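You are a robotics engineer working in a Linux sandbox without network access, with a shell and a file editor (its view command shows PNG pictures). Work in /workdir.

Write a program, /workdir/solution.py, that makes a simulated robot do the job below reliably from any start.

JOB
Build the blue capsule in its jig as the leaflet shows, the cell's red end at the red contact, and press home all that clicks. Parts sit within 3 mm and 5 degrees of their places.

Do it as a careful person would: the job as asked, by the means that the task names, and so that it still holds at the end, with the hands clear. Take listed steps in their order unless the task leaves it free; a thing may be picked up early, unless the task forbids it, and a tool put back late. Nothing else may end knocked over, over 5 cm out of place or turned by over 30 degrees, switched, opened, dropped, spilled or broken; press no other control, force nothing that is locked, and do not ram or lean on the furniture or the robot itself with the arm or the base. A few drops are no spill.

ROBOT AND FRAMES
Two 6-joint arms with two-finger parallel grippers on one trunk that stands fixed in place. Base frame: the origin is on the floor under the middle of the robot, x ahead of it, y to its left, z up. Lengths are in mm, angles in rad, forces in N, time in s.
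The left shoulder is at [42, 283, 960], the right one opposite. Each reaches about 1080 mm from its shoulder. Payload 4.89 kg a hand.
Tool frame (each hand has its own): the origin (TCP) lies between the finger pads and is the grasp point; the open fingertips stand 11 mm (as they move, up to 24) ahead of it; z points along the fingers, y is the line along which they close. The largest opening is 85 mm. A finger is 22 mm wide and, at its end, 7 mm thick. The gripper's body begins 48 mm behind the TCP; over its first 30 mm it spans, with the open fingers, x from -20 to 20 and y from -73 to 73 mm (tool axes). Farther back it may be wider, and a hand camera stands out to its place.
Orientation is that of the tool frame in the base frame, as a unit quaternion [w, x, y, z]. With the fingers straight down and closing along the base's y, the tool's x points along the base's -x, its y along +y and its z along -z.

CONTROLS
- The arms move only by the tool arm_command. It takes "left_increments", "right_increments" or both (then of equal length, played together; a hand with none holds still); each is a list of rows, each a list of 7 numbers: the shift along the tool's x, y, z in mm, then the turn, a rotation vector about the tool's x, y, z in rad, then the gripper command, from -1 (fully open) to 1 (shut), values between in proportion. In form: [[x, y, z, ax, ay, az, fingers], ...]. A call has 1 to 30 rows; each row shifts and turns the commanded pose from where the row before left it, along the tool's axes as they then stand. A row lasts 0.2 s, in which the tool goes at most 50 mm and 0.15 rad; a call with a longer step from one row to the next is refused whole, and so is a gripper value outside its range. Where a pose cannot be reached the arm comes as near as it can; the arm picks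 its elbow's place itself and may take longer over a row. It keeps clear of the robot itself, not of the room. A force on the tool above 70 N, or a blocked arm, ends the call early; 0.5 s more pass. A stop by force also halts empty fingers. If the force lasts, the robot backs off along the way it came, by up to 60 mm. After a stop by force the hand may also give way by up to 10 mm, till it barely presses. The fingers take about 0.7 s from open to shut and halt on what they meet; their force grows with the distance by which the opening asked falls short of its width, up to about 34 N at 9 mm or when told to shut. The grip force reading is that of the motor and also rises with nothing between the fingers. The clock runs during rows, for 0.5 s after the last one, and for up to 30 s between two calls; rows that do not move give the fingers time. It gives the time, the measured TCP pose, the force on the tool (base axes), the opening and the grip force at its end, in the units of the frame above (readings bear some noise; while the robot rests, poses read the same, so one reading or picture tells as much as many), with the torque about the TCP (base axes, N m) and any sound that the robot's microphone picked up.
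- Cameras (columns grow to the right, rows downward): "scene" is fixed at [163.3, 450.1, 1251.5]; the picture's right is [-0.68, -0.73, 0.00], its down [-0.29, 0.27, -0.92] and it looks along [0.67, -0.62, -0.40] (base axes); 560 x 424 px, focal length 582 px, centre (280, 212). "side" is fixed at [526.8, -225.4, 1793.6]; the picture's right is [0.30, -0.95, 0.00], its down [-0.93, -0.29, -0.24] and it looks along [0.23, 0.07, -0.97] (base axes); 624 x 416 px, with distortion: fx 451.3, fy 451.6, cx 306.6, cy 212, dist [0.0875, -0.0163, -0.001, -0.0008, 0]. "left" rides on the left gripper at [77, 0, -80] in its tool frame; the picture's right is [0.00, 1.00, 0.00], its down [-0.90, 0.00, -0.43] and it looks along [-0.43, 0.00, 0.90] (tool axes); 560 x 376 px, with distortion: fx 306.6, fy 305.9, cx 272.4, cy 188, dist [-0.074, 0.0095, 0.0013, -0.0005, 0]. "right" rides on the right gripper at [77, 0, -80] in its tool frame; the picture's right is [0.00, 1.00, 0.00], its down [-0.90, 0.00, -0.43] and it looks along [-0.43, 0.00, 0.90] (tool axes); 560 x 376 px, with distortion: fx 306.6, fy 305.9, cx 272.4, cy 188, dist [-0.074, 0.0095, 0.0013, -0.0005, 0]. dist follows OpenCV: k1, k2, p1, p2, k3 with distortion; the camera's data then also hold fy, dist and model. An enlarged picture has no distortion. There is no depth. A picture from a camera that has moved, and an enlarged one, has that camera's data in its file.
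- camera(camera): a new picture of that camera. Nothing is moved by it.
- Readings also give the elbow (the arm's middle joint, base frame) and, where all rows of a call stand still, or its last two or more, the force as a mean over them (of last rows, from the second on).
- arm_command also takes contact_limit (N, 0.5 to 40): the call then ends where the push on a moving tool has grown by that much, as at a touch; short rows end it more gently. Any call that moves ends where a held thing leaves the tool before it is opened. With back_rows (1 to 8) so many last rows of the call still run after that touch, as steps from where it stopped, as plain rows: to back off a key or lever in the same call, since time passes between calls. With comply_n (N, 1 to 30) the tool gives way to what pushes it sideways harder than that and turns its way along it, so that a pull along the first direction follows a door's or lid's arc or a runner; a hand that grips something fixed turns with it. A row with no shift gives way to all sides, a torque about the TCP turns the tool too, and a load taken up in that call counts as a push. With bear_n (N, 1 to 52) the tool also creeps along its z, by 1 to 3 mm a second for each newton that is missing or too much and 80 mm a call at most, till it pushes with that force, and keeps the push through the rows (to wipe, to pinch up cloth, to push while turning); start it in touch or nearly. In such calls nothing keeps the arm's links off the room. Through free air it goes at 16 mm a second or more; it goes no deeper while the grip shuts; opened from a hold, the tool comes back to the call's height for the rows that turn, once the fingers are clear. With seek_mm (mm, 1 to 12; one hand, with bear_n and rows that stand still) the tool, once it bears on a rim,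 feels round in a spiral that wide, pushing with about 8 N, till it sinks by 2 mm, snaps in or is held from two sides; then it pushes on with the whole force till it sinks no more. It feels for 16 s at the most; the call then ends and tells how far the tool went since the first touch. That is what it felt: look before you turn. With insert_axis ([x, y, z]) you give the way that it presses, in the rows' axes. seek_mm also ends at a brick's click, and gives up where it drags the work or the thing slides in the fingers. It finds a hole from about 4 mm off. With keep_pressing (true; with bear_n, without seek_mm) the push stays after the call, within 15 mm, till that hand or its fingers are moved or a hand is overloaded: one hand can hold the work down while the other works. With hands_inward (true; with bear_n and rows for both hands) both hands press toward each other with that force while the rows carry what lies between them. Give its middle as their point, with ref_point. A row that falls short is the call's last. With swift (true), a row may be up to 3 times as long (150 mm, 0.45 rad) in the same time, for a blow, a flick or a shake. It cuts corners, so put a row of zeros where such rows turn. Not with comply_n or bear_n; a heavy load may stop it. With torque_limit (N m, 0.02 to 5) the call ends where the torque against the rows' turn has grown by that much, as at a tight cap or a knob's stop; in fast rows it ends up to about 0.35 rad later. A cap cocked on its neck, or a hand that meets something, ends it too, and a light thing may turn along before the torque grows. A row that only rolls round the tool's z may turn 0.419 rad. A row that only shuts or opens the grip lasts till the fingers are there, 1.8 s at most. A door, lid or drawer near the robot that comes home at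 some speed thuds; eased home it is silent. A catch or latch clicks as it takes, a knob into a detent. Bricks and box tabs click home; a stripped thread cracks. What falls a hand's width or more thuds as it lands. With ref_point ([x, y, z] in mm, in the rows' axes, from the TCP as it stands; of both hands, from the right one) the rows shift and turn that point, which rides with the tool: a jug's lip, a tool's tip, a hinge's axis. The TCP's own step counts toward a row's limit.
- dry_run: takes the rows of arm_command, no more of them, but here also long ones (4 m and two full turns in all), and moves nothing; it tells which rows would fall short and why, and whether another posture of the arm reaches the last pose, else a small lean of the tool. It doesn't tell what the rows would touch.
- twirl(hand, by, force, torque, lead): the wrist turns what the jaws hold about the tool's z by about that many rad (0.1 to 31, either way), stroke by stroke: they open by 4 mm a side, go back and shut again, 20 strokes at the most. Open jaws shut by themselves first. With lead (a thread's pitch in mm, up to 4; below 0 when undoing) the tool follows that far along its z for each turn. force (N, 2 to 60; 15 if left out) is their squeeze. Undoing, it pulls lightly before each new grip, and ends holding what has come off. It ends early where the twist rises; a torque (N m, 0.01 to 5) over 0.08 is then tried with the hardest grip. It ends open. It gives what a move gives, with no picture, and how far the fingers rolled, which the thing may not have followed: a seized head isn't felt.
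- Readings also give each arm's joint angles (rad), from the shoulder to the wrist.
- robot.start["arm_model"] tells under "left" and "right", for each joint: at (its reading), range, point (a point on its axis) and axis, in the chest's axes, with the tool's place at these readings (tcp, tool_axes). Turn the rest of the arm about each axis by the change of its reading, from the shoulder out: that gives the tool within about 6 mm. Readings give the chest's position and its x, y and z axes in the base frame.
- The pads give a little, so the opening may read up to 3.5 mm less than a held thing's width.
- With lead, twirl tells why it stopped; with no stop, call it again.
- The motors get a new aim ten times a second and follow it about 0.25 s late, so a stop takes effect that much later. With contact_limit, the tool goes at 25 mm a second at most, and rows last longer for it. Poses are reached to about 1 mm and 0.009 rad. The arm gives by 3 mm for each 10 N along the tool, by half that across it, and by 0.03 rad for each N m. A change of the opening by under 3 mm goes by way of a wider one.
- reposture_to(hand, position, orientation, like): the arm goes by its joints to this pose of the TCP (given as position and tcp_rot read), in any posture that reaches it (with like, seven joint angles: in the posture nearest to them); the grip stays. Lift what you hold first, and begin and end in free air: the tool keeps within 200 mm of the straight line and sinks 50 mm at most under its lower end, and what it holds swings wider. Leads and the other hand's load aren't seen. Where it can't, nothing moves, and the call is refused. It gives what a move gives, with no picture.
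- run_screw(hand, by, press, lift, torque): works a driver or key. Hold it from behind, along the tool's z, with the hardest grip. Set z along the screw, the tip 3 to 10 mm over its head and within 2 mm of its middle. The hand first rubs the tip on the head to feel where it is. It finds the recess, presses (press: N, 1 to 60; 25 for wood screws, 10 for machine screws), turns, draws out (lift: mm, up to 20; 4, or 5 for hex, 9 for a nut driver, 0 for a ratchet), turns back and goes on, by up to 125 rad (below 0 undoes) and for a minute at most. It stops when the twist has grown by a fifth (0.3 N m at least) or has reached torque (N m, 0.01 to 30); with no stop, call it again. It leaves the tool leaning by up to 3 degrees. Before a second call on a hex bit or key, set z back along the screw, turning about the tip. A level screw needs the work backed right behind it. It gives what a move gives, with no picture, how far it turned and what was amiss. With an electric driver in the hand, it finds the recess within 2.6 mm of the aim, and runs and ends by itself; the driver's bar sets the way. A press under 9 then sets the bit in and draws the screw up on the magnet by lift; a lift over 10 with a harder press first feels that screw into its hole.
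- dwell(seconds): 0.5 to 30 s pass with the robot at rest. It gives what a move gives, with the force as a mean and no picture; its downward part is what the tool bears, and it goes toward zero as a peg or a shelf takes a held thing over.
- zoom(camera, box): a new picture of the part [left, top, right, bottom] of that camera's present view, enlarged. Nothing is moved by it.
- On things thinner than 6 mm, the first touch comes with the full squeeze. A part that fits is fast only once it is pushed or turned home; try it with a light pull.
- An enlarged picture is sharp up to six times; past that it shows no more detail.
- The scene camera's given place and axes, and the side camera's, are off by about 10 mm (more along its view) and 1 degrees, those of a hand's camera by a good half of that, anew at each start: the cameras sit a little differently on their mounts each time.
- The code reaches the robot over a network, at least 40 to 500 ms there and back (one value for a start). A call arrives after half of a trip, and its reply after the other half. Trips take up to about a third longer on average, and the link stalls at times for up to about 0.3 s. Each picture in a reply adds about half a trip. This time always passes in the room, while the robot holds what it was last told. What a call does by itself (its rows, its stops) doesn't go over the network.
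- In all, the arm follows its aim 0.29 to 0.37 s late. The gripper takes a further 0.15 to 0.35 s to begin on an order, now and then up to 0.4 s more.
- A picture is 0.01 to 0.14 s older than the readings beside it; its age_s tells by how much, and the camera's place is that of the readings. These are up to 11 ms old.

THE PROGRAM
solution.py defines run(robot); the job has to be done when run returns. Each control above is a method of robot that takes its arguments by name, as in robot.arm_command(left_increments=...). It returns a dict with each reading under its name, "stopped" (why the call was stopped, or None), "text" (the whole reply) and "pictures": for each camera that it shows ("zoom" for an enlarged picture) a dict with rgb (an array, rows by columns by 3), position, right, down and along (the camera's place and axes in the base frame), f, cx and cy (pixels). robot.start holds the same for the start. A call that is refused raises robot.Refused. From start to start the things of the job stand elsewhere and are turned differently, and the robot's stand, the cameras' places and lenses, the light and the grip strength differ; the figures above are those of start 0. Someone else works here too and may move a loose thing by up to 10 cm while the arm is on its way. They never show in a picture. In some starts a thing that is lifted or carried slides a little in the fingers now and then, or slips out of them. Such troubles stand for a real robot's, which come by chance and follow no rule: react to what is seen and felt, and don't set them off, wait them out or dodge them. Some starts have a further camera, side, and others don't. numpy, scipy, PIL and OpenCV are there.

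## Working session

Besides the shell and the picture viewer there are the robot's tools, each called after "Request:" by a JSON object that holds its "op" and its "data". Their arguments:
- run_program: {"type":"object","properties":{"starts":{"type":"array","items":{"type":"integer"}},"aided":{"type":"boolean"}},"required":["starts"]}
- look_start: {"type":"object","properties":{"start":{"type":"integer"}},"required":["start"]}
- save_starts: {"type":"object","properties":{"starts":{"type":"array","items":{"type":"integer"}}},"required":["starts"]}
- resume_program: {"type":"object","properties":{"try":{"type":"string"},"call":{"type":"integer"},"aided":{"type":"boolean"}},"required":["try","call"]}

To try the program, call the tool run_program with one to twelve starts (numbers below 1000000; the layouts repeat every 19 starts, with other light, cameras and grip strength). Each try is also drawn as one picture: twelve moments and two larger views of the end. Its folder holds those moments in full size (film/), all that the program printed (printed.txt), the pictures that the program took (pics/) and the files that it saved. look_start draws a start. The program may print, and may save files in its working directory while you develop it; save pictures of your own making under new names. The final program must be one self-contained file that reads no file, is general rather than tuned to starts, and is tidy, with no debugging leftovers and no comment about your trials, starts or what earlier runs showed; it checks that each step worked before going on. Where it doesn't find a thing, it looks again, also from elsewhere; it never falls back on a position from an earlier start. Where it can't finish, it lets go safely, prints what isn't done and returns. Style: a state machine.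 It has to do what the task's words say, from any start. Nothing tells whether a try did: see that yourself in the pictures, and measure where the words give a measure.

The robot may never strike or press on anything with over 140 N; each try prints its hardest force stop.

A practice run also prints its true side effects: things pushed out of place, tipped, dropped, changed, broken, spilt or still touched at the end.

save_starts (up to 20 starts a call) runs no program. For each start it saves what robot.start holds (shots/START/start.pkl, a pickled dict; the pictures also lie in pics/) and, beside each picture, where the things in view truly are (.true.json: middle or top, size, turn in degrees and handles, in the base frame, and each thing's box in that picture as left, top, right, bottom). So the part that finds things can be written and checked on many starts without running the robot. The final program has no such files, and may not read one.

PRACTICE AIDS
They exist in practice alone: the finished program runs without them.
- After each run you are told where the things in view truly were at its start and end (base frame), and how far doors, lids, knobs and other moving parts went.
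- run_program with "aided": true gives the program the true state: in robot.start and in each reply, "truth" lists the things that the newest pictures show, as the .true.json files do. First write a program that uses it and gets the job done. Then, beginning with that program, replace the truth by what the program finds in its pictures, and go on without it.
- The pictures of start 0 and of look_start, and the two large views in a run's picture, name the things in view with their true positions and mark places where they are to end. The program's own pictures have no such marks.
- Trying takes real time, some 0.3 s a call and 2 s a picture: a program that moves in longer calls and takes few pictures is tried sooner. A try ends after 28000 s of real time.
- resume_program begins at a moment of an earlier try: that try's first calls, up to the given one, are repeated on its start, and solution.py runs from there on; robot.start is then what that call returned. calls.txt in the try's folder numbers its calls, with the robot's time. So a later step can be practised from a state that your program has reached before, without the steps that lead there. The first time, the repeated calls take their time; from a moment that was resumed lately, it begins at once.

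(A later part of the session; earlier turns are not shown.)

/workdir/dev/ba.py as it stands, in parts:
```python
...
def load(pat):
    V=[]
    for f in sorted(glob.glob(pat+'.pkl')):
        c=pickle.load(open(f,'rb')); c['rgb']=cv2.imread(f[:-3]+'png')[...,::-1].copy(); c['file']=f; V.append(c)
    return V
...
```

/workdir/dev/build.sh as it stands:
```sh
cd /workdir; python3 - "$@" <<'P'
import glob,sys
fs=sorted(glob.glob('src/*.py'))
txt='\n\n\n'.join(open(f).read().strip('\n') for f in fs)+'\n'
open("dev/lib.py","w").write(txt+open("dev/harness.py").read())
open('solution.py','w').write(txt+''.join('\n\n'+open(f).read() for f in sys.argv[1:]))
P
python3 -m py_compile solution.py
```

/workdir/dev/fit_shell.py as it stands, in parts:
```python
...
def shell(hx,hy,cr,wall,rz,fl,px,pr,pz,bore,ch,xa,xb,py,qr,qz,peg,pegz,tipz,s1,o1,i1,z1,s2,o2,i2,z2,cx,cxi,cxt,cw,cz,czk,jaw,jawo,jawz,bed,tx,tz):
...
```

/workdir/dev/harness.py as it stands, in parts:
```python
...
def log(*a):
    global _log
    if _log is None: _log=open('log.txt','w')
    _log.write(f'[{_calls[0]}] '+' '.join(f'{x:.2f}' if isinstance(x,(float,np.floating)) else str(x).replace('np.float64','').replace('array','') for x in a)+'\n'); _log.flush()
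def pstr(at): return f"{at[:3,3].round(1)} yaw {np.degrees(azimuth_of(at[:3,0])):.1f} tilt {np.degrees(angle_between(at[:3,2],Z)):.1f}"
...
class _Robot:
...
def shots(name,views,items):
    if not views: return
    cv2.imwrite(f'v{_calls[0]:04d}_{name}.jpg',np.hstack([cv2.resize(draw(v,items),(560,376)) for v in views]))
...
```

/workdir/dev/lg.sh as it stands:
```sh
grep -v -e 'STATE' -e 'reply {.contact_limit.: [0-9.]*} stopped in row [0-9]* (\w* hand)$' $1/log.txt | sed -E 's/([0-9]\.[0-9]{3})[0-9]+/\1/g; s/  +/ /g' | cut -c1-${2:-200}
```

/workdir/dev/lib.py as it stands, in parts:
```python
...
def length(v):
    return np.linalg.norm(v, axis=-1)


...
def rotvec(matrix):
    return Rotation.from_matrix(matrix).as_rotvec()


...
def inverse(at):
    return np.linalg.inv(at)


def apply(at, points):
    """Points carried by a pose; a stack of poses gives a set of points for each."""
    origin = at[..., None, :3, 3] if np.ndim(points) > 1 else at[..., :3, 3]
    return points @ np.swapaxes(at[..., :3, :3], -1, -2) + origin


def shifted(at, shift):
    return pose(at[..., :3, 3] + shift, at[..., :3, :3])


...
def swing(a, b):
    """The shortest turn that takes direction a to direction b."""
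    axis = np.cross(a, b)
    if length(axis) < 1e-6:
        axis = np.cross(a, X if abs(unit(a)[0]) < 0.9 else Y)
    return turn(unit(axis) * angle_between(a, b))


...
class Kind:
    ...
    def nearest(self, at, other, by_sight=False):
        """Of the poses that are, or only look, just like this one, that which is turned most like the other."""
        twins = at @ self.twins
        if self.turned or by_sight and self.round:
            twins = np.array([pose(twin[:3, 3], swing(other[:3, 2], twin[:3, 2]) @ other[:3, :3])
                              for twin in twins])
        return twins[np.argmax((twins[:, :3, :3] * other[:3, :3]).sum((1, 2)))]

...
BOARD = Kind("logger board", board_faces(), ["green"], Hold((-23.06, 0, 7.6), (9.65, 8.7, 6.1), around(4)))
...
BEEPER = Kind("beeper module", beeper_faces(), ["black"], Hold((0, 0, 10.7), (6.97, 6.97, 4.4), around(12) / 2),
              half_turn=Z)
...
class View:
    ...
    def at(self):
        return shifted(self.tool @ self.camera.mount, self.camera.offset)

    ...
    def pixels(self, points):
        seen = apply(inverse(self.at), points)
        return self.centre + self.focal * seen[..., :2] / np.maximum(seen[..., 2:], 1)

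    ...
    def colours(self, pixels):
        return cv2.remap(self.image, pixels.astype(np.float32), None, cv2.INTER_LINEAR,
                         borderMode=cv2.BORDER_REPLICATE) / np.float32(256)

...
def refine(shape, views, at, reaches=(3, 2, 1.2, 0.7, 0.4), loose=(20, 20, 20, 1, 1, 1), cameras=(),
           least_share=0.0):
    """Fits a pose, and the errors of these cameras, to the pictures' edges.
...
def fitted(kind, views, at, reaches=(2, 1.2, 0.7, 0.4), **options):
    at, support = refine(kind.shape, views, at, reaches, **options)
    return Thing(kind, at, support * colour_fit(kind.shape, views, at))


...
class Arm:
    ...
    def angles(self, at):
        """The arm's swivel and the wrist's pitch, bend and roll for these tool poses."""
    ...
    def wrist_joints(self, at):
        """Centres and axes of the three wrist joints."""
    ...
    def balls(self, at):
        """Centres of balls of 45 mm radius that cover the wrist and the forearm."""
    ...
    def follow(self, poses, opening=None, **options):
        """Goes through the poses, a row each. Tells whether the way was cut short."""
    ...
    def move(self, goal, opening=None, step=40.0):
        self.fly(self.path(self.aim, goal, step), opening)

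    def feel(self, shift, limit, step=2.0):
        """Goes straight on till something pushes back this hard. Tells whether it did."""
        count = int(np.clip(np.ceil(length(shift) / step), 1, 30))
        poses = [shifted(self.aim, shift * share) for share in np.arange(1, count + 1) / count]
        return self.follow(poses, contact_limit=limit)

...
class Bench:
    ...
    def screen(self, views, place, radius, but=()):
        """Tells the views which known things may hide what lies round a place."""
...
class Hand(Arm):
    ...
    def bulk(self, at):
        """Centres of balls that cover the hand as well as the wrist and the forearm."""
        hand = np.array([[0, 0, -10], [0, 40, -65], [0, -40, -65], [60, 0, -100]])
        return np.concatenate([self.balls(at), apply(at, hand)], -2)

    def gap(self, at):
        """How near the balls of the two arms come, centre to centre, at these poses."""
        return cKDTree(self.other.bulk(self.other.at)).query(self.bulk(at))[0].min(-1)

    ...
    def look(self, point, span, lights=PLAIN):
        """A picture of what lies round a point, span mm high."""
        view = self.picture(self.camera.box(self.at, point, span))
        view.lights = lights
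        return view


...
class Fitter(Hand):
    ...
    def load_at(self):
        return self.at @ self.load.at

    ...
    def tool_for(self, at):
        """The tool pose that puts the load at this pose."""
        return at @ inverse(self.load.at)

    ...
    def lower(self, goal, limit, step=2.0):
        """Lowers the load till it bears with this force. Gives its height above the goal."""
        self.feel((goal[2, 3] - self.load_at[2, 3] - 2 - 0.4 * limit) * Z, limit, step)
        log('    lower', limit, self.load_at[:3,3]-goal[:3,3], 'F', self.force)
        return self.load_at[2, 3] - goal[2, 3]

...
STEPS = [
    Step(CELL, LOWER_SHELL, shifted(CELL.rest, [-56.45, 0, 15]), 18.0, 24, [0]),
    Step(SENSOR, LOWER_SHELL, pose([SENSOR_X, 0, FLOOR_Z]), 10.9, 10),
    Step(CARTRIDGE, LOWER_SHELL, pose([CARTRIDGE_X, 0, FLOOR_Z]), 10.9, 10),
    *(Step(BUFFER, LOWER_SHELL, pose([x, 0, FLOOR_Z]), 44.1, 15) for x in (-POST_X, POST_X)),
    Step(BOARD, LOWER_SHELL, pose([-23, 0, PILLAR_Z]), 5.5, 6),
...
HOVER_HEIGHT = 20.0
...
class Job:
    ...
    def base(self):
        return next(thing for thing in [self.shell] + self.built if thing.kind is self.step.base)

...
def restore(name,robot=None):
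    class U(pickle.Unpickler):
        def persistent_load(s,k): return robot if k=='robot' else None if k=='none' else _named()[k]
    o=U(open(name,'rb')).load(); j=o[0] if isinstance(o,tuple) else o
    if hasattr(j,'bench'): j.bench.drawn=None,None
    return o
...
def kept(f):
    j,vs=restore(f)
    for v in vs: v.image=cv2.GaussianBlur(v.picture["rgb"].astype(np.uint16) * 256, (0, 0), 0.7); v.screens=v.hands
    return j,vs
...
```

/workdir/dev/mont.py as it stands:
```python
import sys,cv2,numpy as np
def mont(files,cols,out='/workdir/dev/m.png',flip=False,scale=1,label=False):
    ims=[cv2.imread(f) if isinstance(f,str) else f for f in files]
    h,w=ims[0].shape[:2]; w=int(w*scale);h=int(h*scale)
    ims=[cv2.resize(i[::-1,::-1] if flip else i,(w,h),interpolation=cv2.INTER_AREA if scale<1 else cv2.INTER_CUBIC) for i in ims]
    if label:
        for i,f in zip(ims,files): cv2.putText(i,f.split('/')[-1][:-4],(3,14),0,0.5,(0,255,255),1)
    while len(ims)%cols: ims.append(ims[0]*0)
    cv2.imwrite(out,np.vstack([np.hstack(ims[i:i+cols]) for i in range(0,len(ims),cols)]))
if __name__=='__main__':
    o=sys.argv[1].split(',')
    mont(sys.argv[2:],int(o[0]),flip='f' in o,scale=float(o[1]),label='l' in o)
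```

```bash
cd /workdir && export OMP_NUM_THREADS=1; cat > dev/t12.py <<'E'
from dt import *
for f in ['runs/020_start95/s0298.pkl','runs/020_start95/s0305.pkl']:
    j,s=restore(f); print(f,s)
    A,B=[h.bulk(h.at) for h in j.hands]
    for h in j.hands: print(h.name,h.at[:3,3].round(),np.round(h.angles(h.at),2),h.gap(h.at).round(),h.reply[h.name+'_elbow'],h.balls(h.at)[14].round(),[c.round() for c,_ in h.wrist_joints(h.at)])
    D=length(A[:,None]-B); i=np.argsort(D.ravel())[:5]; print([(int(k//len(B)),int(k%len(B)),int(D.ravel()[k])) for k in i])
E
python3 dev/t12.py; grep -h "out of reach" runs/0{19,20}_*/log.txt | cut -c1-250 | sort | uniq | head; grep -rl dry_run runs/*/calls.txt | head -3; bash dev/lg.sh runs/020_start95 200 | grep -A12 '^.312. lower' 
```

```text
runs/020_start95/s0298.pkl recover
right [ 807. -103.  832.] [ 0.24 -0.   -0.01  1.81] 247.0 [384.8, -334.2, 1219.4] [ 386. -337. 1220.] [array([ 739., -249., 1074.]), array([ 710., -125., 1074.]), array([ 807., -102., 1074.])]
left [483.  21. 953.] [ 0.78 -0.17 -0.65 -0.73] 247.0 [150.4, 318.4, 1363.2] [ 155.  321. 1362.] [array([ 375.,   99., 1125.]), array([ 286.,    9., 1125.]), array([ 356.,  -60., 1142.])]
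[(3, 18, 246), (4, 18, 275), (13, 6, 276), (14, 6, 278), (3, 17, 279)]
runs/020_start95/s0305.pkl recover
right [ 807. -103.  833.] [ 0.24 -0.01 -0.    1.81] 263.0 [386.2, -336.2, 1221.7] [ 385. -338. 1221.] [array([ 738., -250., 1074.]), array([ 708., -127., 1074.]), array([ 805., -103., 1075.])]
left [479.  21. 954.] [ 0.78 -0.17 -0.66 -0.29] 263.0 [150.3, 320.3, 1364.1] [ 153.  322. 1363.] [array([ 372.,   99., 1125.]), array([ 282.,    9., 1125.]), array([ 352.,  -60., 1142.])]
[(3, 18, 262), (13, 6, 278), (14, 6, 279), (3, 17, 281), (13, 7, 288)]
[298]    reply {} left hand out of reach, approached as far as the arm can: row 15 (row 15: the arm would meet the other arm; short by 34.0 mm and 0.052 rad)
[305]    reply {} left hand out of reach, approached as far as the arm can: row 15 (row 15: the arm would meet the other arm; short by 32.0 mm and 0.035 rad)
runs/006_start0/calls.txt
runs/006_start2/calls.txt
runs/006_start4/calls.txt
[312] lower 3 [-0.94 -0.11 -0.21] F [ 0.2 -0.5 0.4]
[320] located logger board [ 678.9 -160.8 739.8] yaw -90.2 tilt 0.2 0.80 moved [-0.22 -0.73 0.25]
[320] plan 2.67 best 2.63 right w 17.40 tilt 11.19 tip [-23.08 0. 7.5 ] 
[323] hover support 0.92
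[326] took 17.80 17.40
[330] anchor 0.66 [0.7 0.13]
[330] anchor 0.64 [-0.59 -0.31]
[330] in hand 0.79 0.79 (([0.42, 0.19, 0.13]), (0.016))
[333] lower 5 [-0.09 -0.17 0.01] F [ 0.6 -0.8 1.6]
[337] seated? 0.59 (([-0.5 , 0.27, 0.02]), (0.015)) True
[344] located beeper module [ 644.2 -265.8 739.7] yaw -1.5 tilt 0.1 0.91 moved [-0.83 0.69 -0.61]
[344] plan 3.84 best 3.84 right w 13.94 tilt 0.09 tip [-0. 0. 8.9] 
[346] hover support 0.94
```

```bash
cd /workdir && export OMP_NUM_THREADS=1; cat > dev/t12.py <<'E'
from dt import *
for f in ['runs/020_start95/s0298.pkl','runs/020_start95/s0301.pkl']:
    j,s=restore(f); print(f,s,j.left.at[:3,3],j.left.aim[:3,3])
    h=j.right; across=h.wrist_joints(h.at)[0][1]; e=h.balls(h.at)[14]
    up=np.linspace(h.base,e,6)+150*across
    print(length(up[:,None]-j.left.bulk(j.left.at)).min(1))
E
python3 dev/t12.py; sed -n 298,302p runs/020_start95/calls.txt | cut -c1-200; bash dev/lg.sh runs/020_start98 200 | grep -v anchor | awk '/located beeper/{f=1} f' | cut -c1-170 | head -120
```

```text
runs/020_start95/s0298.pkl recover [482.545  21.174 952.626] [508.731  -3.422 944.195]
[418.431 348.359 272.537 203.12  150.628 136.272]
runs/020_start95/s0301.pkl recover [ 472.245  492.874 1069.926] [ 473.021  490.587 1067.934]
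[776.842 741.427 714.418 696.796 661.208 630.106]
298 672.9 s arm_command
299 674.2 s arm_command
300 675.9 s arm_command
301 680.0 s arm_command
302 681.4 s arm_command
[350] located beeper module [ 703.3 -246.8 740.4] yaw 23.2 tilt 0.2 0.86 moved [ 0.54 -0.23 -0.3 ]
[350] plan 3.85 best 3.84 right w 13.94 tilt 0.16 tip [0. 0. 8.9] 
[352] hover support 0.95
[355] took 14.00 13.94
[359] in hand 0.78 0.78 (([-0.07, 0.34, 0.46]), (0.039))
[359] legs 39.00 [-0.8 -1.1 -1.4 -1.2 -0.4 -0.5 -1.3 -1.4 -1.4 -1.5 -1.5 -1.5 -1.4 -1.4 -1.4 -1.4 -1.4 -1.4 -1.3 -1. ]
[362] in hand 0.83 0.83 (([ 0.05, -0.34, 0.03]), (0.010))
[362] legs 37.50 [-1.5 -1.5 -1.2 -1.1 -0.3 -0.7 -1.3 -1.5 -1.5 -1.1 -0.7 -0.9 -1.1 -1.4 -1.4 -1.4 -1.4 -1.5 -1.5 -1.5]
[365] in hand 0.82 0.82 (([-0.29, -0.51, -0.21]), (0.029))
[365] legs 36.00 [-0.4 -0.4 -0.4 -0.2 -0. -0.3 -0.9 -1.1 -1.4 -1.4 -1.5 -1.5 -1.4 -1.4 -1.4 -1.4 -1.4 -1.3 -0.9 -0.6]
[365] legs 37.50 1.03
[370] board 0.70 (([ 0.3 , 0.4 , -0.01]), (0.003))
[370] in hand 0.89 0.89 (([0.53, 0.24, 0.11]), (0.010))
[373] lower 5 [ 0.3 -0.69 7.53] F [ 0. 0.1 -0.4]
[374] lower 10 [ 0.04 -0.72 5.33] F [-0.7 -0.4 1. ]
[377] lower 5 [ 0.64 -0.52 5.63] F [-1.6 -1.2 0. ]
[378] lower 10 [ 0.58 -0.45 5.33] F [-0.9 0.3 0.3]
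[381] lower 5 [ 0.5 -0.04 5.63] F [ 0.5 -1.1 0.5]
[382] lower 10 [ 0.19 -0.07 5.33] F [-0.8 -1.7 1.4]
[385] lower 5 [-0.37 0.1 5.73] F [0.6 0.2 0.1]
[386] lower 10 [-0.37 0. 5.53] F [ 1. -0.3 0.8]
[389] lower 5 [-0.1 -0.24 5.73] F [-0.8 -0.1 0.5]
[390] lower 10 [-0.06 -0.37 5.43] F [-1.6 -0.5 1.4]
[393] lower 5 [0.7 0.36 5.63] F [-0.5 -0.9 -0.1]
[394] lower 10 [0.7 0.46 5.33] F [-1.4 -0.7 0.8]
[397] lower 5 [-0.25 0.46 5.53] F [-0.3 -1.2 1.2]
[398] lower 10 [-0.28 0.43 5.53] F [-0.1 -0.4 1. ]
[401] lower 5 [-0.45 -0.49 5.43] F [-0.6 -0.2 0.6]
[402] lower 10 [-0.16 -0.72 5.43] F [-0.3 0.4 -0.1]
[405] lower 5 [ 0.28 -0.55 5.43] F [-1.2 0.1 0.8]
[406] lower 10 [ 0.24 -0.42 5.23] F [-2.2 0.8 1.3]
[406] TROUBLE the beeper module does not enter its guides
[412] in hand 0.79 0.79 (([-0.86, -0.02, -0.33]), (0.024))
[412] legs 10.50 [-0.6 -0.6 -0.6 -0.7 -0.8 -1. -1. -1.1 -1.5 -1.5 -1.5 -1.5 -1.5 -1.5 -1.5 -1.5 -1.5 -1.3 -0.9 -0.8]
[415] in hand 0.87 0.87 (([0.57, 0.47, 0.24]), (0.015))
[415] legs 174.00 [-0.7 -1.2 -1.5 -1.5 -1.5 -1.5 -1.5 -1.5 -1.5 -1.5 -1.5 -1.5 -1.4 -1.3 -0.8 -0.9 -1.1 -1.6 -1.1 -0.5]
[418] in hand 0.86 0.86 (([ 0.32, -0.25, -0.23]), (0.014))
[418] legs 169.50 [-0.8 -1.4 -1.6 -1.6 -0.9 -0.9 -1. -1.3 -1.6 -1.6 -1.6 -1.6 -1.6 -1.6 -1.6 -1.6 -1.6 -1.5 -0.9 -0.6]
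[418] legs 172.50 0.78
[423] board 0.27 (([ 0.06, -0.21, -0. ]), (0.000))
[423] in hand 0.90 0.90 (([-0.32, 0.5 , -0. ]), (0.002))
[426] lower 5 [0.4 0.08 6.07] F [ 0.3 -0.6 0.9]
[427] lower 10 [ 0.47 -0.36 5.97] F [0.4 1.8 2. ]
[430] lower 5 [0.37 0.24 6.07] F [0.2 1. 1.3]
[431] lower 10 [ 1.27 -0.16 6.07] F [ 0.1 -0.6 2. ]
[434] lower 5 [0. 0.38 6.07] F [0.1 0.1 1.6]
[435] lower 10 [0.87 0.74 6.07] F [ 0.1 -0.3 2. ]
[438] lower 5 [-0.43 0.34 -0.03] F [-0.8 0.8 2.2]
[439] lower 8.40 [-0.78 0.14 -0.54] F [-0.9 -1.3 9.3]
[440] lower 14 [-0.16 0.83 -1.53] F [-4.2 -0.6 21.3]
[444] press 20 -6.38 F [ 1.7 -1.1 10.7]
[447] seated? 0.24 (([-1.53, 1.12, -1.23]), (0.040)) True
[447] TROUBLE the beeper module is not seen in its seat
[457] located beeper module [ 859.2 -150.4 784.2] yaw -81.4 tilt 112.8 0.64 moved [-8.82 -2.48 -2.22]
[457] TROUBLE there is no way to take the beeper module
[502] stock kitting block [780. 160. 749.] 0.98; kitting block [ 790. -391. 753.] 0.79; upper shell [ 970. -385. 752.] 0.98; radio module [780. -51. 749.] 0.52; push pin 
[545] stock kitting block [780. 160. 749.] 0.98; kitting block [ 787. -391. 749.] 0.99; upper shell [ 970. -385. 751.] 0.97; radio module [779. -51. 749.] 0.56; push pin 
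[551] located beeper module [ 753.3 -343.1 753.6] yaw 13.6 tilt 74.8 0.40 moved [ 3.53 -1.51 -5.57]
[564] stock kitting block [780. 160. 749.] 0.98; kitting block [ 787. -391. 749.] 0.99; upper shell [ 970. -385. 751.] 0.97; radio module [779. -51. 749.] 0.56; push pin 
[570] located beeper module [ 731.6 -340.1 751.5] yaw -102.7 tilt 83.0 0.69 moved [-3.66 0.79 -8.1 ]
[570] TROUBLE there is no way to take the beeper module
[614] stock kitting block [780. 160. 749.] 0.98; kitting block [ 788. -391. 751.] 0.85; upper shell [ 970. -385. 752.] 0.99; radio module [779. -51. 749.] 0.62; push pin 
[626] stock kitting block [780. 160. 749.] 0.98; kitting block [ 788. -391. 751.] 0.85; upper shell [ 970. -385. 752.] 0.99; radio module [779. -51. 749.] 0.62; push pin 
[671] stock kitting block [780. 160. 749.] 0.97; kitting block [ 787. -391. 748.] 0.77; upper shell [ 970. -385. 752.] 0.98; radio module [780. -51. 749.] 0.54; push pin 
[677] located beeper module [ 735. -343.7 749.5] yaw 60.4 tilt 55.4 0.40 moved [ 1.42 -0.08 -3.87]
[688] stock kitting block [780. 160. 749.] 0.97; kitting block [ 787. -391. 748.] 0.77; upper shell [ 970. -385. 752.] 0.98; radio module [780. -51. 749.] 0.54; push pin 
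[730] stock kitting block [780. 160. 750.] 0.83; kitting block [ 790. -393. 755.] 0.74; upper shell [ 970. -385. 752.] 0.98; radio module [779. -51. 747.] 0.56; push pin 
[731] END 6 488196
```

```bash
cd /workdir && export OMP_NUM_THREADS=1; for s in 95 100 103 108 110 111 112; do echo == $s; bash dev/lg.sh runs/020_start$s 200 | grep -v anchor | awk '/located beeper/{f=1} /located radio/{f=0} f' | grep -e 'lower' -e 'legs [0-9.]* [0-9]' -e board -e snap | grep -v stock| cut -c1-110; done; python3 dev/mont.py 1,1 runs/020_start98/v0365_legs.jpg runs/020_start98/v0370_hand.jpg runs/020_start98/v0423_hand.jpg
```

```text
== 95
[359] legs 18.00 1.12
[364] board 0.89 (([ 0.56, 0.11, -0.04]), (0.001))
[367] lower 5 [ 0.3 -0.36 3.65] F [-0.4 0.5 1. ]
[368] reply {'contact_limit': 8.4} heard: snap / stopped in row 8 (right hand)
[368] lower 8.40 [0.4 0.14 0.35] F [-0.8 0.5 1. ]
== 100
[277] legs 177.00 1.22
[282] board 0.60 (([ 0.21, 0.25, -0.05]), (0.002))
[285] lower 5 [ 0.18 -0.1 4.25] F [ 1.1 -0.5 0.1]
[286] reply {'contact_limit': 10} heard: snap / stopped in row 9 (right hand)
[286] lower 10 [0.38 0. 0.45] F [-1.6 0.1 1.1]
== 103
[276] legs 90.00 1.20
[281] board 0.76 (([ 0.22, 0.13, -0.03]), (0.002))
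[284] lower 5 [-0.4 0.71 4.17] F [-0.3 0.2 -0.4]
[285] reply {'contact_limit': 10} heard: snap / stopped in row 9 (right hand)
[285] lower 10 [-0. -0.19 -0.03] F [-0.3 0.4 1. ]
== 108
[295] legs 33.00 1.23
[301] board 0.72 (([ 0.57, -0. , -0.04]), (0.008))
[304] lower 5 [0.2 0.21 3.59] F [ 0.4 0.3 -0.3]
[305] reply {'contact_limit': 8.4} heard: snap / stopped in row 8 (right hand)
[305] lower 8.40 [0.13 0.01 0.39] F [0.7 0.7 0. ]
== 110
[298] legs 58.50 0.94
[303] board 0.71 (([ 0.02, 0.09, -0.08]), (0.002))
[306] lower 5 [ 0.85 -0.29 3.26] F [-0.1 -0.2 0.2]
[307] reply {'contact_limit': 8.4} heard: snap / stopped in row 8 (right hand)
[307] lower 8.40 [0.51 0.32 0.26] F [ 0. -0.8 0.8]
== 111
[283] legs 130.50 1.31
[288] board 0.89 (([0.04, 0.29, 0.05]), (0.000))
[291] lower 5 [-0.26 -0.05 3.51] F [0.1 0.6 0.1]
[292] reply {'contact_limit': 8.4} heard: snap / stopped in row 8 (right hand)
[292] lower 8.40 [-0.26 -0.15 0.61] F [0. 0.6 1. ]
== 112
[315] legs 130.50 1.09
[320] board 0.74 (([0.01, 0.18, 0.01]), (0.002))
[323] lower 5 [-0.51 -0.44 4.46] F [-0.6 0.1 0.4]
[324] reply {'contact_limit': 10} heard: snap / stopped in row 9 (right hand)
[324] lower 10 [-0.31 -0.14 0.86] F [-0.3 -0.1 1.1]
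```

View /workdir/dev/m.png

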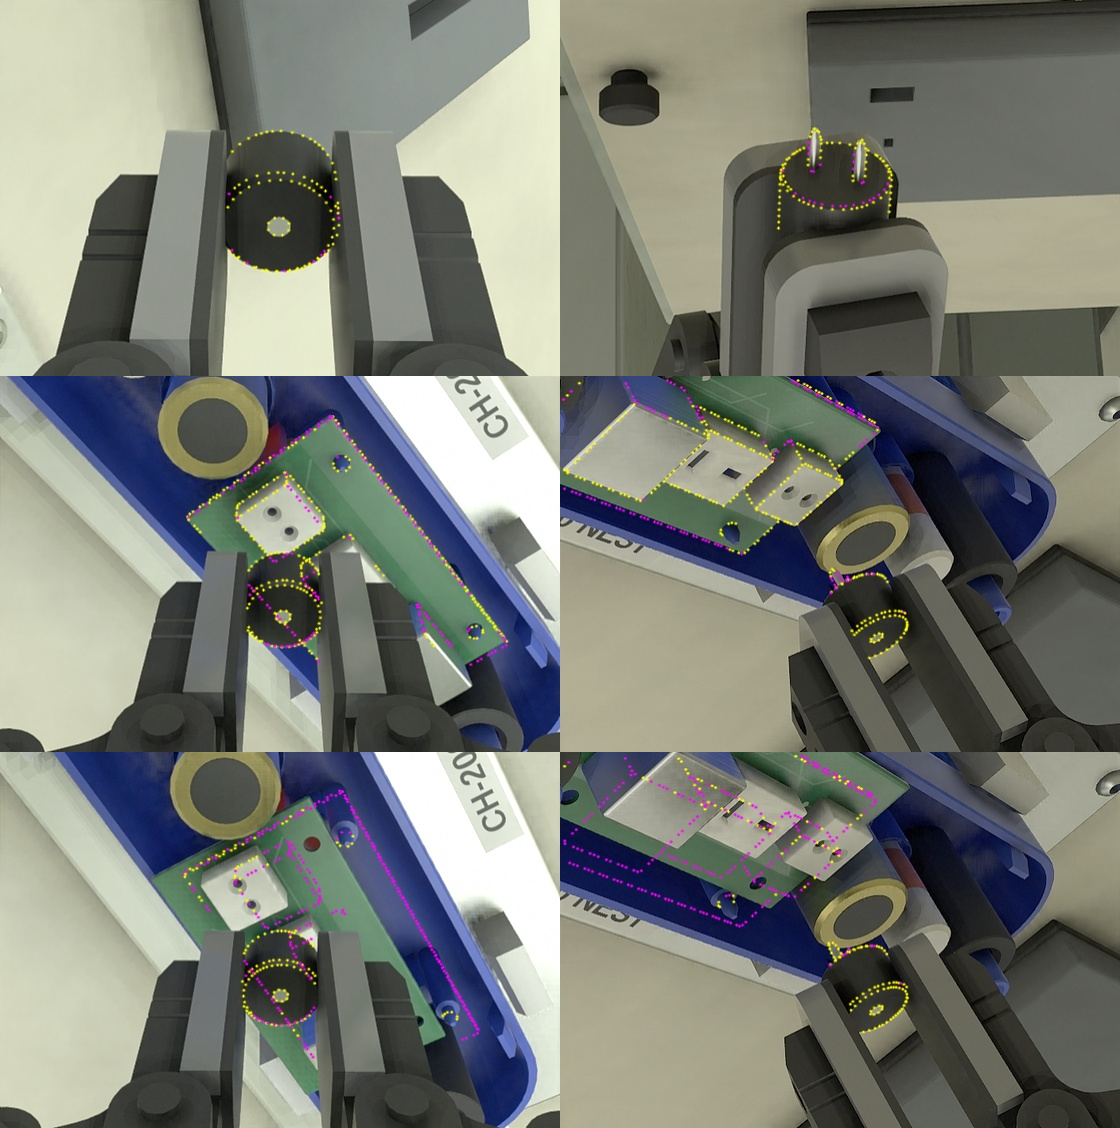

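```bash
cd /workdir && export OMP_NUM_THREADS=1; bash dev/lg.sh runs/020_start98 200 | awk '/located logger/{f=1} /located beeper/{f=0} f' | cut -c1-150;  bash dev/lg.sh runs/020_start98 200 | grep '^.370'; cat > dev/t12.py <<'E'
from dt import *
for f in sorted(glob.glob('runs/020_*/k*_hand.pkl'))+sorted(glob.glob('runs/019_*/k*_hand.pkl')):
    j,V=kept(f)
    if j.part.kind is not BEEPER: continue
    h=j.hand; base=j.base; mid=apply(h.load_at,BEEPER.shape.middle)
    for v in j.bench.screen(V,mid,60,but=[base]): v.screens=np.r_[v.screens,apply(h.load_at,BEEPER.shape.triangles)]
    at,s=refine(BOARD.shape,V,base.at); ideal=j.shell.at@STEPS[5].seat; d=inverse(ideal)@at
    print(f[5:],'%.2f'%s,d[:3,3].round(2),rotvec(d[:3,:3]).round(3),'load tilt',rotvec(swing(-Z,h.load.at[:3,2])).round(3))
E
python3 dev/t12.py
```

```text
[327] located logger board [ 763.2 -203.1 740.4] yaw -1.9 tilt 0.2 0.78 moved [ 0.65 -0.48 -0.25]
[327] plan 2.65 best 2.63 right w 17.40 tilt 11.29 tip [-23.08 -0. 7.5 ] 
[329] hover support 0.90
[332] took 17.90 17.40
[336] anchor 0.65 [0.05 0.54]
[336] anchor 0.67 [-0.46 -0.16]
[336] in hand 0.79 0.79 (([ 0.11, -0.12, 0.09]), (0.018))
[339] lower 5 [0.39 0.97 0.7 ] F [-0.2 -0.1 1.1]
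[343] seated? 0.61 (([0.34, 0.13, 0.53]), (0.032)) True
[370] board 0.70 (([ 0.3 , 0.4 , -0.01]), (0.003))
[370] anchor 0.76 [-0.03 0.04]
[370] anchor 0.70 [-0.21 -0. ]
[370] in hand 0.89 0.89 (([0.53, 0.24, 0.11]), (0.010))
020_start100/k0282_hand.pkl 0.85 [-0.82  0.18 -0.34] [-0.001  0.004 -0.   ] load tilt [-0.074  0.029  0.   ]
020_start103/k0281_hand.pkl 0.78 [-0.35 -0.25 -0.16] [-0.021  0.004  0.004] load tilt [ 0.041 -0.006  0.   ]
020_start108/k0301_hand.pkl 0.85 [-0.28  0.55  0.2 ] [0.003 0.    0.005] load tilt [0.006 0.002 0.   ]
020_start110/k0303_hand.pkl 0.80 [ 0.17 -0.25 -0.03] [-0.034  0.005  0.003] load tilt [-0.029  0.013  0.   ]
020_start111/k0288_hand.pkl 0.89 [0.01 0.12 0.9 ] [-0.012  0.006 -0.   ] load tilt [-0.001  0.003  0.   ]
020_start112/k0320_hand.pkl 0.73 [-0.37 -0.76  0.13] [-0.016 -0.002 -0.   ] load tilt [ 0.02  -0.005  0.   ]
020_start95/k0364_hand.pkl 0.92 [-0.27 -0.03 -0.27] [-0.     0.005  0.003] load tilt [0.012 0.022 0.   ]
020_start98/k0370_hand.pkl 0.85 [-0.56  0.54  0.26] [0.004 0.001 0.002] load tilt [-0.006  0.009  0.   ]
020_start98/k0423_hand.pkl 0.33 [2.04 0.41 0.66] [ 0.004  0.011 -0.037] load tilt [-0.008  0.026  0.   ]
019_start11/k0372_hand.pkl 0.85 [-0.82  0.06  0.01] [-0.003 -0.001  0.008] load tilt [0.021 0.008 0.   ]
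019_start11/k0415_hand.pkl 0.87 [-0.74  0.02 -0.11] [-0.006  0.001  0.002] load tilt [-0.    -0.002  0.   ]
019_start11/k0458_hand.pkl 0.85 [-0.42  0.5  -0.09] [-0.002  0.001  0.003] load tilt [ 0.025 -0.041  0.   ]
019_start11/k0461_hand.pkl 0.88 [-0.3   0.51 -0.11] [-0.006  0.001  0.   ] load tilt [-0.006  0.013  0.   ]
019_start11/k0526_hand.pkl 0.73 [-0.29 -0.35  0.29] [ 0.007  0.    -0.011] load tilt [-0.003  0.02   0.   ]
019_start2/k0370_hand.pkl 0.85 [ 0.04  0.75 -0.55] [-0.01   0.002 -0.   ] load tilt [0.025 0.008 0.   ]
019_start5/k0296_hand.pkl 0.74 [-0.66  0.63  0.03] [-0.006  0.003 -0.003] load tilt [ 0.038 -0.018  0.   ]
019_start5/k0339_hand.pkl 0.27 [ 2.91  2.13 -2.26] [0.217 0.028 0.053] load tilt [ 0.042 -0.008  0.   ]
```

```bash
cd /workdir && export OMP_NUM_THREADS=1; cat > dev/t12.py <<'E'
from dt import *
x,y=np.meshgrid(np.arange(-10,35,.05),np.arange(10,-8,-.05)); P=np.stack([x,y,x*0+8],-1); acc=[]
for f in sorted(glob.glob('runs/020_*/k*_loc.pkl')):
    if not 200<int(f[-12:-8])<350: continue
    j,V=kept(f)
    if j.part.kind is not BOARD: continue
    t=fitted(BOARD,V,j.part.at,(3,2,1.2,.7,.4,.3))
    if t.grade<.6: continue
    v=V[2]; c=v.colours(v.pixels(apply(t.at,P))); acc.append(c/np.percentile(c,90))
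im=np.clip(np.mean(acc,0)*220,0,255).astype('u1')[...,::-1].copy(); print(len(acc))
for X_ in range(-10,35):
    for Y_ in range(-8,11): cv2.circle(im,(int((X_+10)*20),int((10-Y_)*20)),1+(X_%5==0 and Y_%5==0),(0,0,255),-1)
mont([im],1)
E
python3 dev/t12.py; ls runs/020_start98/s037*
```

```text
9
runs/020_start98/s0371.pkl
```

View /workdir/dev/m.png

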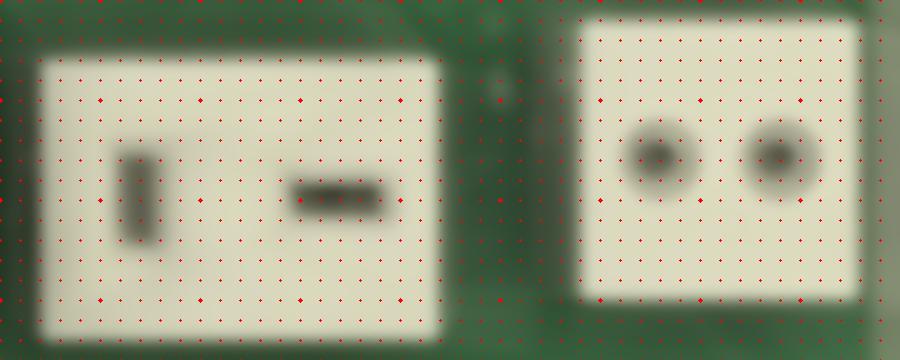

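```bash
cd /workdir && export OMP_NUM_THREADS=1; cat > dev/x3.py <<'E'
def run(robot):
    r=_Robot(robot); _calls[0]=371
    j,s=restore('/workdir/runs/020_start98/s0371.pkl',r)
    hand,step=j.hand,j.step; goal=step.kind.nearest(j.seat,hand.load_at)
    def pic(n):
        shots(n,[h.look(goal[:3,3]+5*Z,60) for h in (hand,hand.other)],[])
    hand.feel((2-HOVER_HEIGHT)*Z,4,step=4); pic('a'); log(hand.load_at[:3,3]-goal[:3,3])
    hand.lower(goal,5,1+step.depth/25); pic('b')
    hand.lower(goal,10,1+step.depth/25); pic('c')
    hand.move(shifted(hand.aim,3*Z),step=2); pic('d')
E
bash dev/build.sh dev/harness.py dev/x3.py
```

```text
(no output)
```

Request:
{"op": "resume_program", "data": {"try": "020_start98", "call": 371}}

```text
start 98: the program ran to its end; ended at 751 s after 12 calls; force stops 0; side effects: logger beeper is still touched; picture: runs/021_start98/film.png
truly, at the start (base frame, mm): rubber buffer middle [935.0, -116.0, 758.0], turned -113.0 degrees; rubber buffer middle [916.0, 205.0, 751.0], turned 80.0 degrees; brass sensor middle [824.0, 9.0, 757.0], turned 143.0 degrees; drying cartridge middle [681.0, 28.0, 758.0], turned -21.0 degrees; logger board middle [763.0, -202.0, 747.0], turned -2.0 degrees; green cell middle [798.0, 270.0, 749.0], turned -48.0 degrees; radio module middle [780.0, -50.0, 748.0], turned -41.0 degrees; beeper module middle [703.0, -246.0, 748.0], turned -117.0 degrees; upper shell middle [970.0, -384.0, 753.0], turned -92.0 degrees; push pin middle [775.0, -131.0, 751.0], turned 107.0 degrees; push pin middle [1000.0, -210.0, 751.0], turned 24.0 degrees; rubber bung middle [661.0, -364.0, 747.0], turned 119.0 degrees; kitting block middle [781.0, 161.0, 749.0], turned -102.0 degrees; kitting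 block middle [788.0, -390.0, 749.0], turned -90.0 degrees; lower shell middle [858.0, -145.0, 771.0], turned -90.0 degrees
truly, at the end (base frame, mm): rubber buffer middle [858.0, -219.0, 769.0], turned -40.0 degrees; rubber buffer middle [858.0, -71.0, 769.0], turned -61.0 degrees; brass sensor middle [858.0, -174.0, 768.0], turned 93.0 degrees; drying cartridge middle [858.0, -197.0, 769.0], turned 76.0 degrees; logger board middle [858.0, -122.0, 783.0], turned -91.0 degrees; green cell middle [858.0, -121.0, 763.0], turned -90.0 degrees; radio module middle [780.0, -50.0, 748.0], turned -41.0 degrees; beeper module middle [861.0, -148.0, 793.0], turned -98.0 degrees; upper shell middle [970.0, -384.0, 753.0], turned -92.0 degrees; push pin middle [775.0, -131.0, 751.0], turned 107.0 degrees; push pin middle [1000.0, -210.0, 751.0], turned 24.0 degrees; rubber bung middle [661.0, -364.0, 747.0], turned 119.0 degrees; lower shell middle [858.0, -145.0, 771.0], turned -90.0 degrees; kitting block middle [788.0, -390.0, 749.0], turned -90.0 degrees; kitting block middle [781.0, 161.0, 749.0], turned -102.0 degrees; capsule leaflet middle [1165.0, -158.0, 873.0], turned -99.0 degrees
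```

```bash
cd /workdir && export OMP_NUM_THREADS=1; cut -c1-200 runs/021_start98/log.txt; python3 dev/mont.py 1,0.8 runs/021_start98/v*.jpg
```

```text
[374] [ 0.3  -1.19  7.53]
[375]    reply {'contact_limit': 5} stopped in row 5 (right hand)
[375]     lower 5 [ 0.3  -0.99  7.43] F [-0.6 -1.1  0.5]
[378]    reply {'contact_limit': 10} stopped in row 8 (right hand)
[378]     lower 10 [ 0.2  -0.79  5.23] F [-1.6  0.   0.8]
```

View /workdir/dev/m.png

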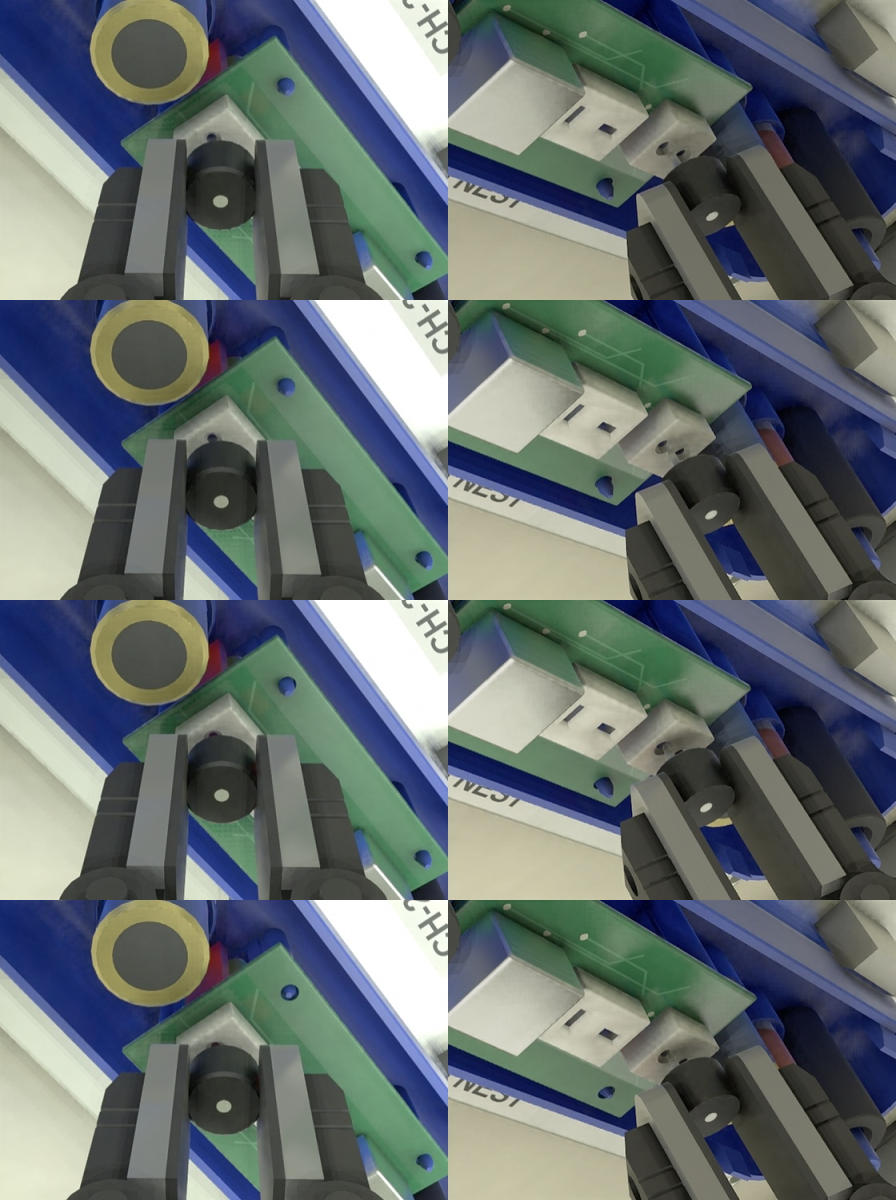

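```bash
cd /workdir && export OMP_NUM_THREADS=1; cat > dev/x3.py <<'E'
def run(robot):
    r=_Robot(robot); _calls[0]=371
    j,s=restore('/workdir/runs/020_start98/s0371.pkl',r)
    hand,step=j.hand,j.step; goal=step.kind.nearest(j.seat,hand.load_at)
    log([ (t['name'],t['centre'],t['yaw'],t['tilt']) for t in robot.camera(camera='left')['truth'] if 'beeper' in t['name'] or 'board' in t['name']], pstr(hand.load_at), pstr(goal))
    rnd=np.random.default_rng(0)
    for n in range(16):
        g=shifted(goal,np.r_[rnd.normal(size=2)*3,15+rnd.random()*5])
        hand.move(hand.tool_for(shifted(g,20*Z)),step=10); hand.feel(-18*Z,4,step=4)
        E=[]
        for k in range(7):
            e=(hand.load_at[:3,3]-g[:3,3])*[1,1,0]; E.append(length(e))
            if length(e)<.3 or k==6: break
            hand.follow([shifted(hand.aim,-e*(.5 if n%2 else .8))]*2)
        D=[]
        for k in range(2):
            hand.feel(-2*Z,3,step=1); D.append(length((hand.load_at[:3,3]-g[:3,3])[:2]))
        log(n%2,np.array(E),np.array(D),rotvec(hand.load_at[:3,:3]@g[:3,:3].T)*1000)
E
bash dev/build.sh dev/harness.py dev/x3.py
```

```text
(no output)
```

Request:
{"op": "resume_program", "data": {"try": "020_start98", "call": 371, "aided": true}}

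```text
start 98: the program ran to its end; ended at 966 s after 150 calls; force stops 0; side effects: logger beeper is still touched; picture: runs/022_start98/film.png
truly, at the start (base frame, mm): rubber buffer middle [935.0, -116.0, 758.0], turned -113.0 degrees; rubber buffer middle [916.0, 205.0, 751.0], turned 80.0 degrees; brass sensor middle [824.0, 9.0, 757.0], turned 143.0 degrees; drying cartridge middle [681.0, 28.0, 758.0], turned -21.0 degrees; logger board middle [763.0, -202.0, 747.0], turned -2.0 degrees; green cell middle [798.0, 270.0, 749.0], turned -48.0 degrees; radio module middle [780.0, -50.0, 748.0], turned -41.0 degrees; beeper module middle [703.0, -246.0, 748.0], turned -117.0 degrees; upper shell middle [970.0, -384.0, 753.0], turned -92.0 degrees; push pin middle [775.0, -131.0, 751.0], turned 107.0 degrees; push pin middle [1000.0, -210.0, 751.0], turned 24.0 degrees; rubber bung middle [661.0, -364.0, 747.0], turned 119.0 degrees; kitting block middle [781.0, 161.0, 749.0], turned -102.0 degrees; kitting block middle [788.0, -390.0, 749.0], turned -90.0 degrees; lower shell middle [858.0, -145.0, 771.0], turned -90.0 degrees
truly, at the end (base frame, mm): rubber buffer middle [858.0, -219.0, 769.0], turned -41.0 degrees; rubber buffer middle [858.0, -71.0, 769.0], turned -61.0 degrees; brass sensor middle [858.0, -174.0, 768.0], turned 93.0 degrees; drying cartridge middle [858.0, -197.0, 769.0], turned 76.0 degrees; logger board middle [858.0, -122.0, 782.0], turned -90.0 degrees; green cell middle [858.0, -121.0, 763.0], turned -90.0 degrees; radio module middle [780.0, -50.0, 748.0], turned -41.0 degrees; beeper module middle [860.0, -143.0, 800.0], turned -97.0 degrees; upper shell middle [970.0, -384.0, 753.0], turned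 -92.0 degrees; push pin middle [775.0, -131.0, 751.0], turned 107.0 degrees; push pin middle [1000.0, -210.0, 751.0], turned 24.0 degrees; rubber bung middle [661.0, -364.0, 747.0], turned 119.0 degrees; lower shell middle [858.0, -145.0, 771.0], turned -90.0 degrees; kitting block middle [781.0, 161.0, 749.0], turned -102.0 degrees; kitting block middle [788.0, -390.0, 749.0], turned -90.0 degrees; capsule leaflet middle [1165.0, -158.0, 873.0], turned -99.0 degrees
```

```bash
cd /workdir; cut -c1-400 runs/022_start98/log.txt
```

```text
[371] [('logger board', [858.0, -122.0, 782.0], -90.0, 0), ('beeper module', [861.0, -148.0, 811.0], -99.0, 2)] [ 861.1 -149.5  803.2] yaw 90.2 tilt 1.7 [ 860.7 -148.5  777.2] yaw 90.1 tilt 1.8
[381] 0 [0.51 1.11 0.58 0.57 0.54 0.81 0.66] [0.54 0.42] [ 2.4  -2.57  0.89]
[391] 1 [0.43 0.47 0.56 0.51 0.51 0.68 0.69] [0.61 0.79] [-3.84  1.05  1.01]
[401] 0 [0.36 0.5  0.73 0.71 0.47 0.47 0.91] [0.92 0.7 ] [-5.64  0.16  1.03]
[411] 1 [0.63 0.59 0.51 0.51 0.51 0.5  0.5 ] [0.75 0.25] [ 3.28 -4.36  0.87]
[421] 0 [0.67 0.57 0.57 0.76 0.46 0.36 0.84] [0.75 0.67] [ 3.28 -4.36  0.87]
[431] 1 [1.2  0.46 0.46 0.46 0.46 0.59 0.57] [0.76 0.81] [ 3.28 -4.36  0.87]
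[441] 0 [1.43 0.65 0.49 0.78 0.71 0.68 0.73] [0.68 0.85] [-2.02  6.4   1.02]
[451] 1 [1.72 0.74 0.71 0.71 0.53 0.63 0.5 ] [0.47 0.36] [-2.02  6.4   1.02]
[461] 0 [1.69 0.57 0.33 0.33 0.33 0.33 0.79] [0.69 1.02] [4.22 2.78 0.9 ]
[471] 1 [0.95 0.75 0.67 0.52 0.67 0.67 0.43] [0.42 0.57] [ 3.14 -4.31 -8.08]
[479] 0 [1.25 0.37 0.37 0.79 0.27] [0.49 0.27] [ 3.14 -4.31 -8.08]
[489] 1 [1.35 0.43 0.34 0.34 0.34 0.6  0.48] [0.25 0.44] [-6.55 -2.51  1.03]
[499] 0 [1.36 0.66 0.45 0.82 0.37 0.37 0.67] [0.72 0.72] [-2.93  3.72  1.01]
[504] 1 [1.66 0.21] [0.89 1.07] [-2.93  3.72  1.01]
[510] 0 [1.43 0.68 0.28] [0.46 0.46] [-2.93  3.72  1.01]
[520] 1 [1.6  0.86 0.86 0.38 0.38 0.38 0.38] [0.32 0.46] [ 6.85 -2.57 -0.97]
```

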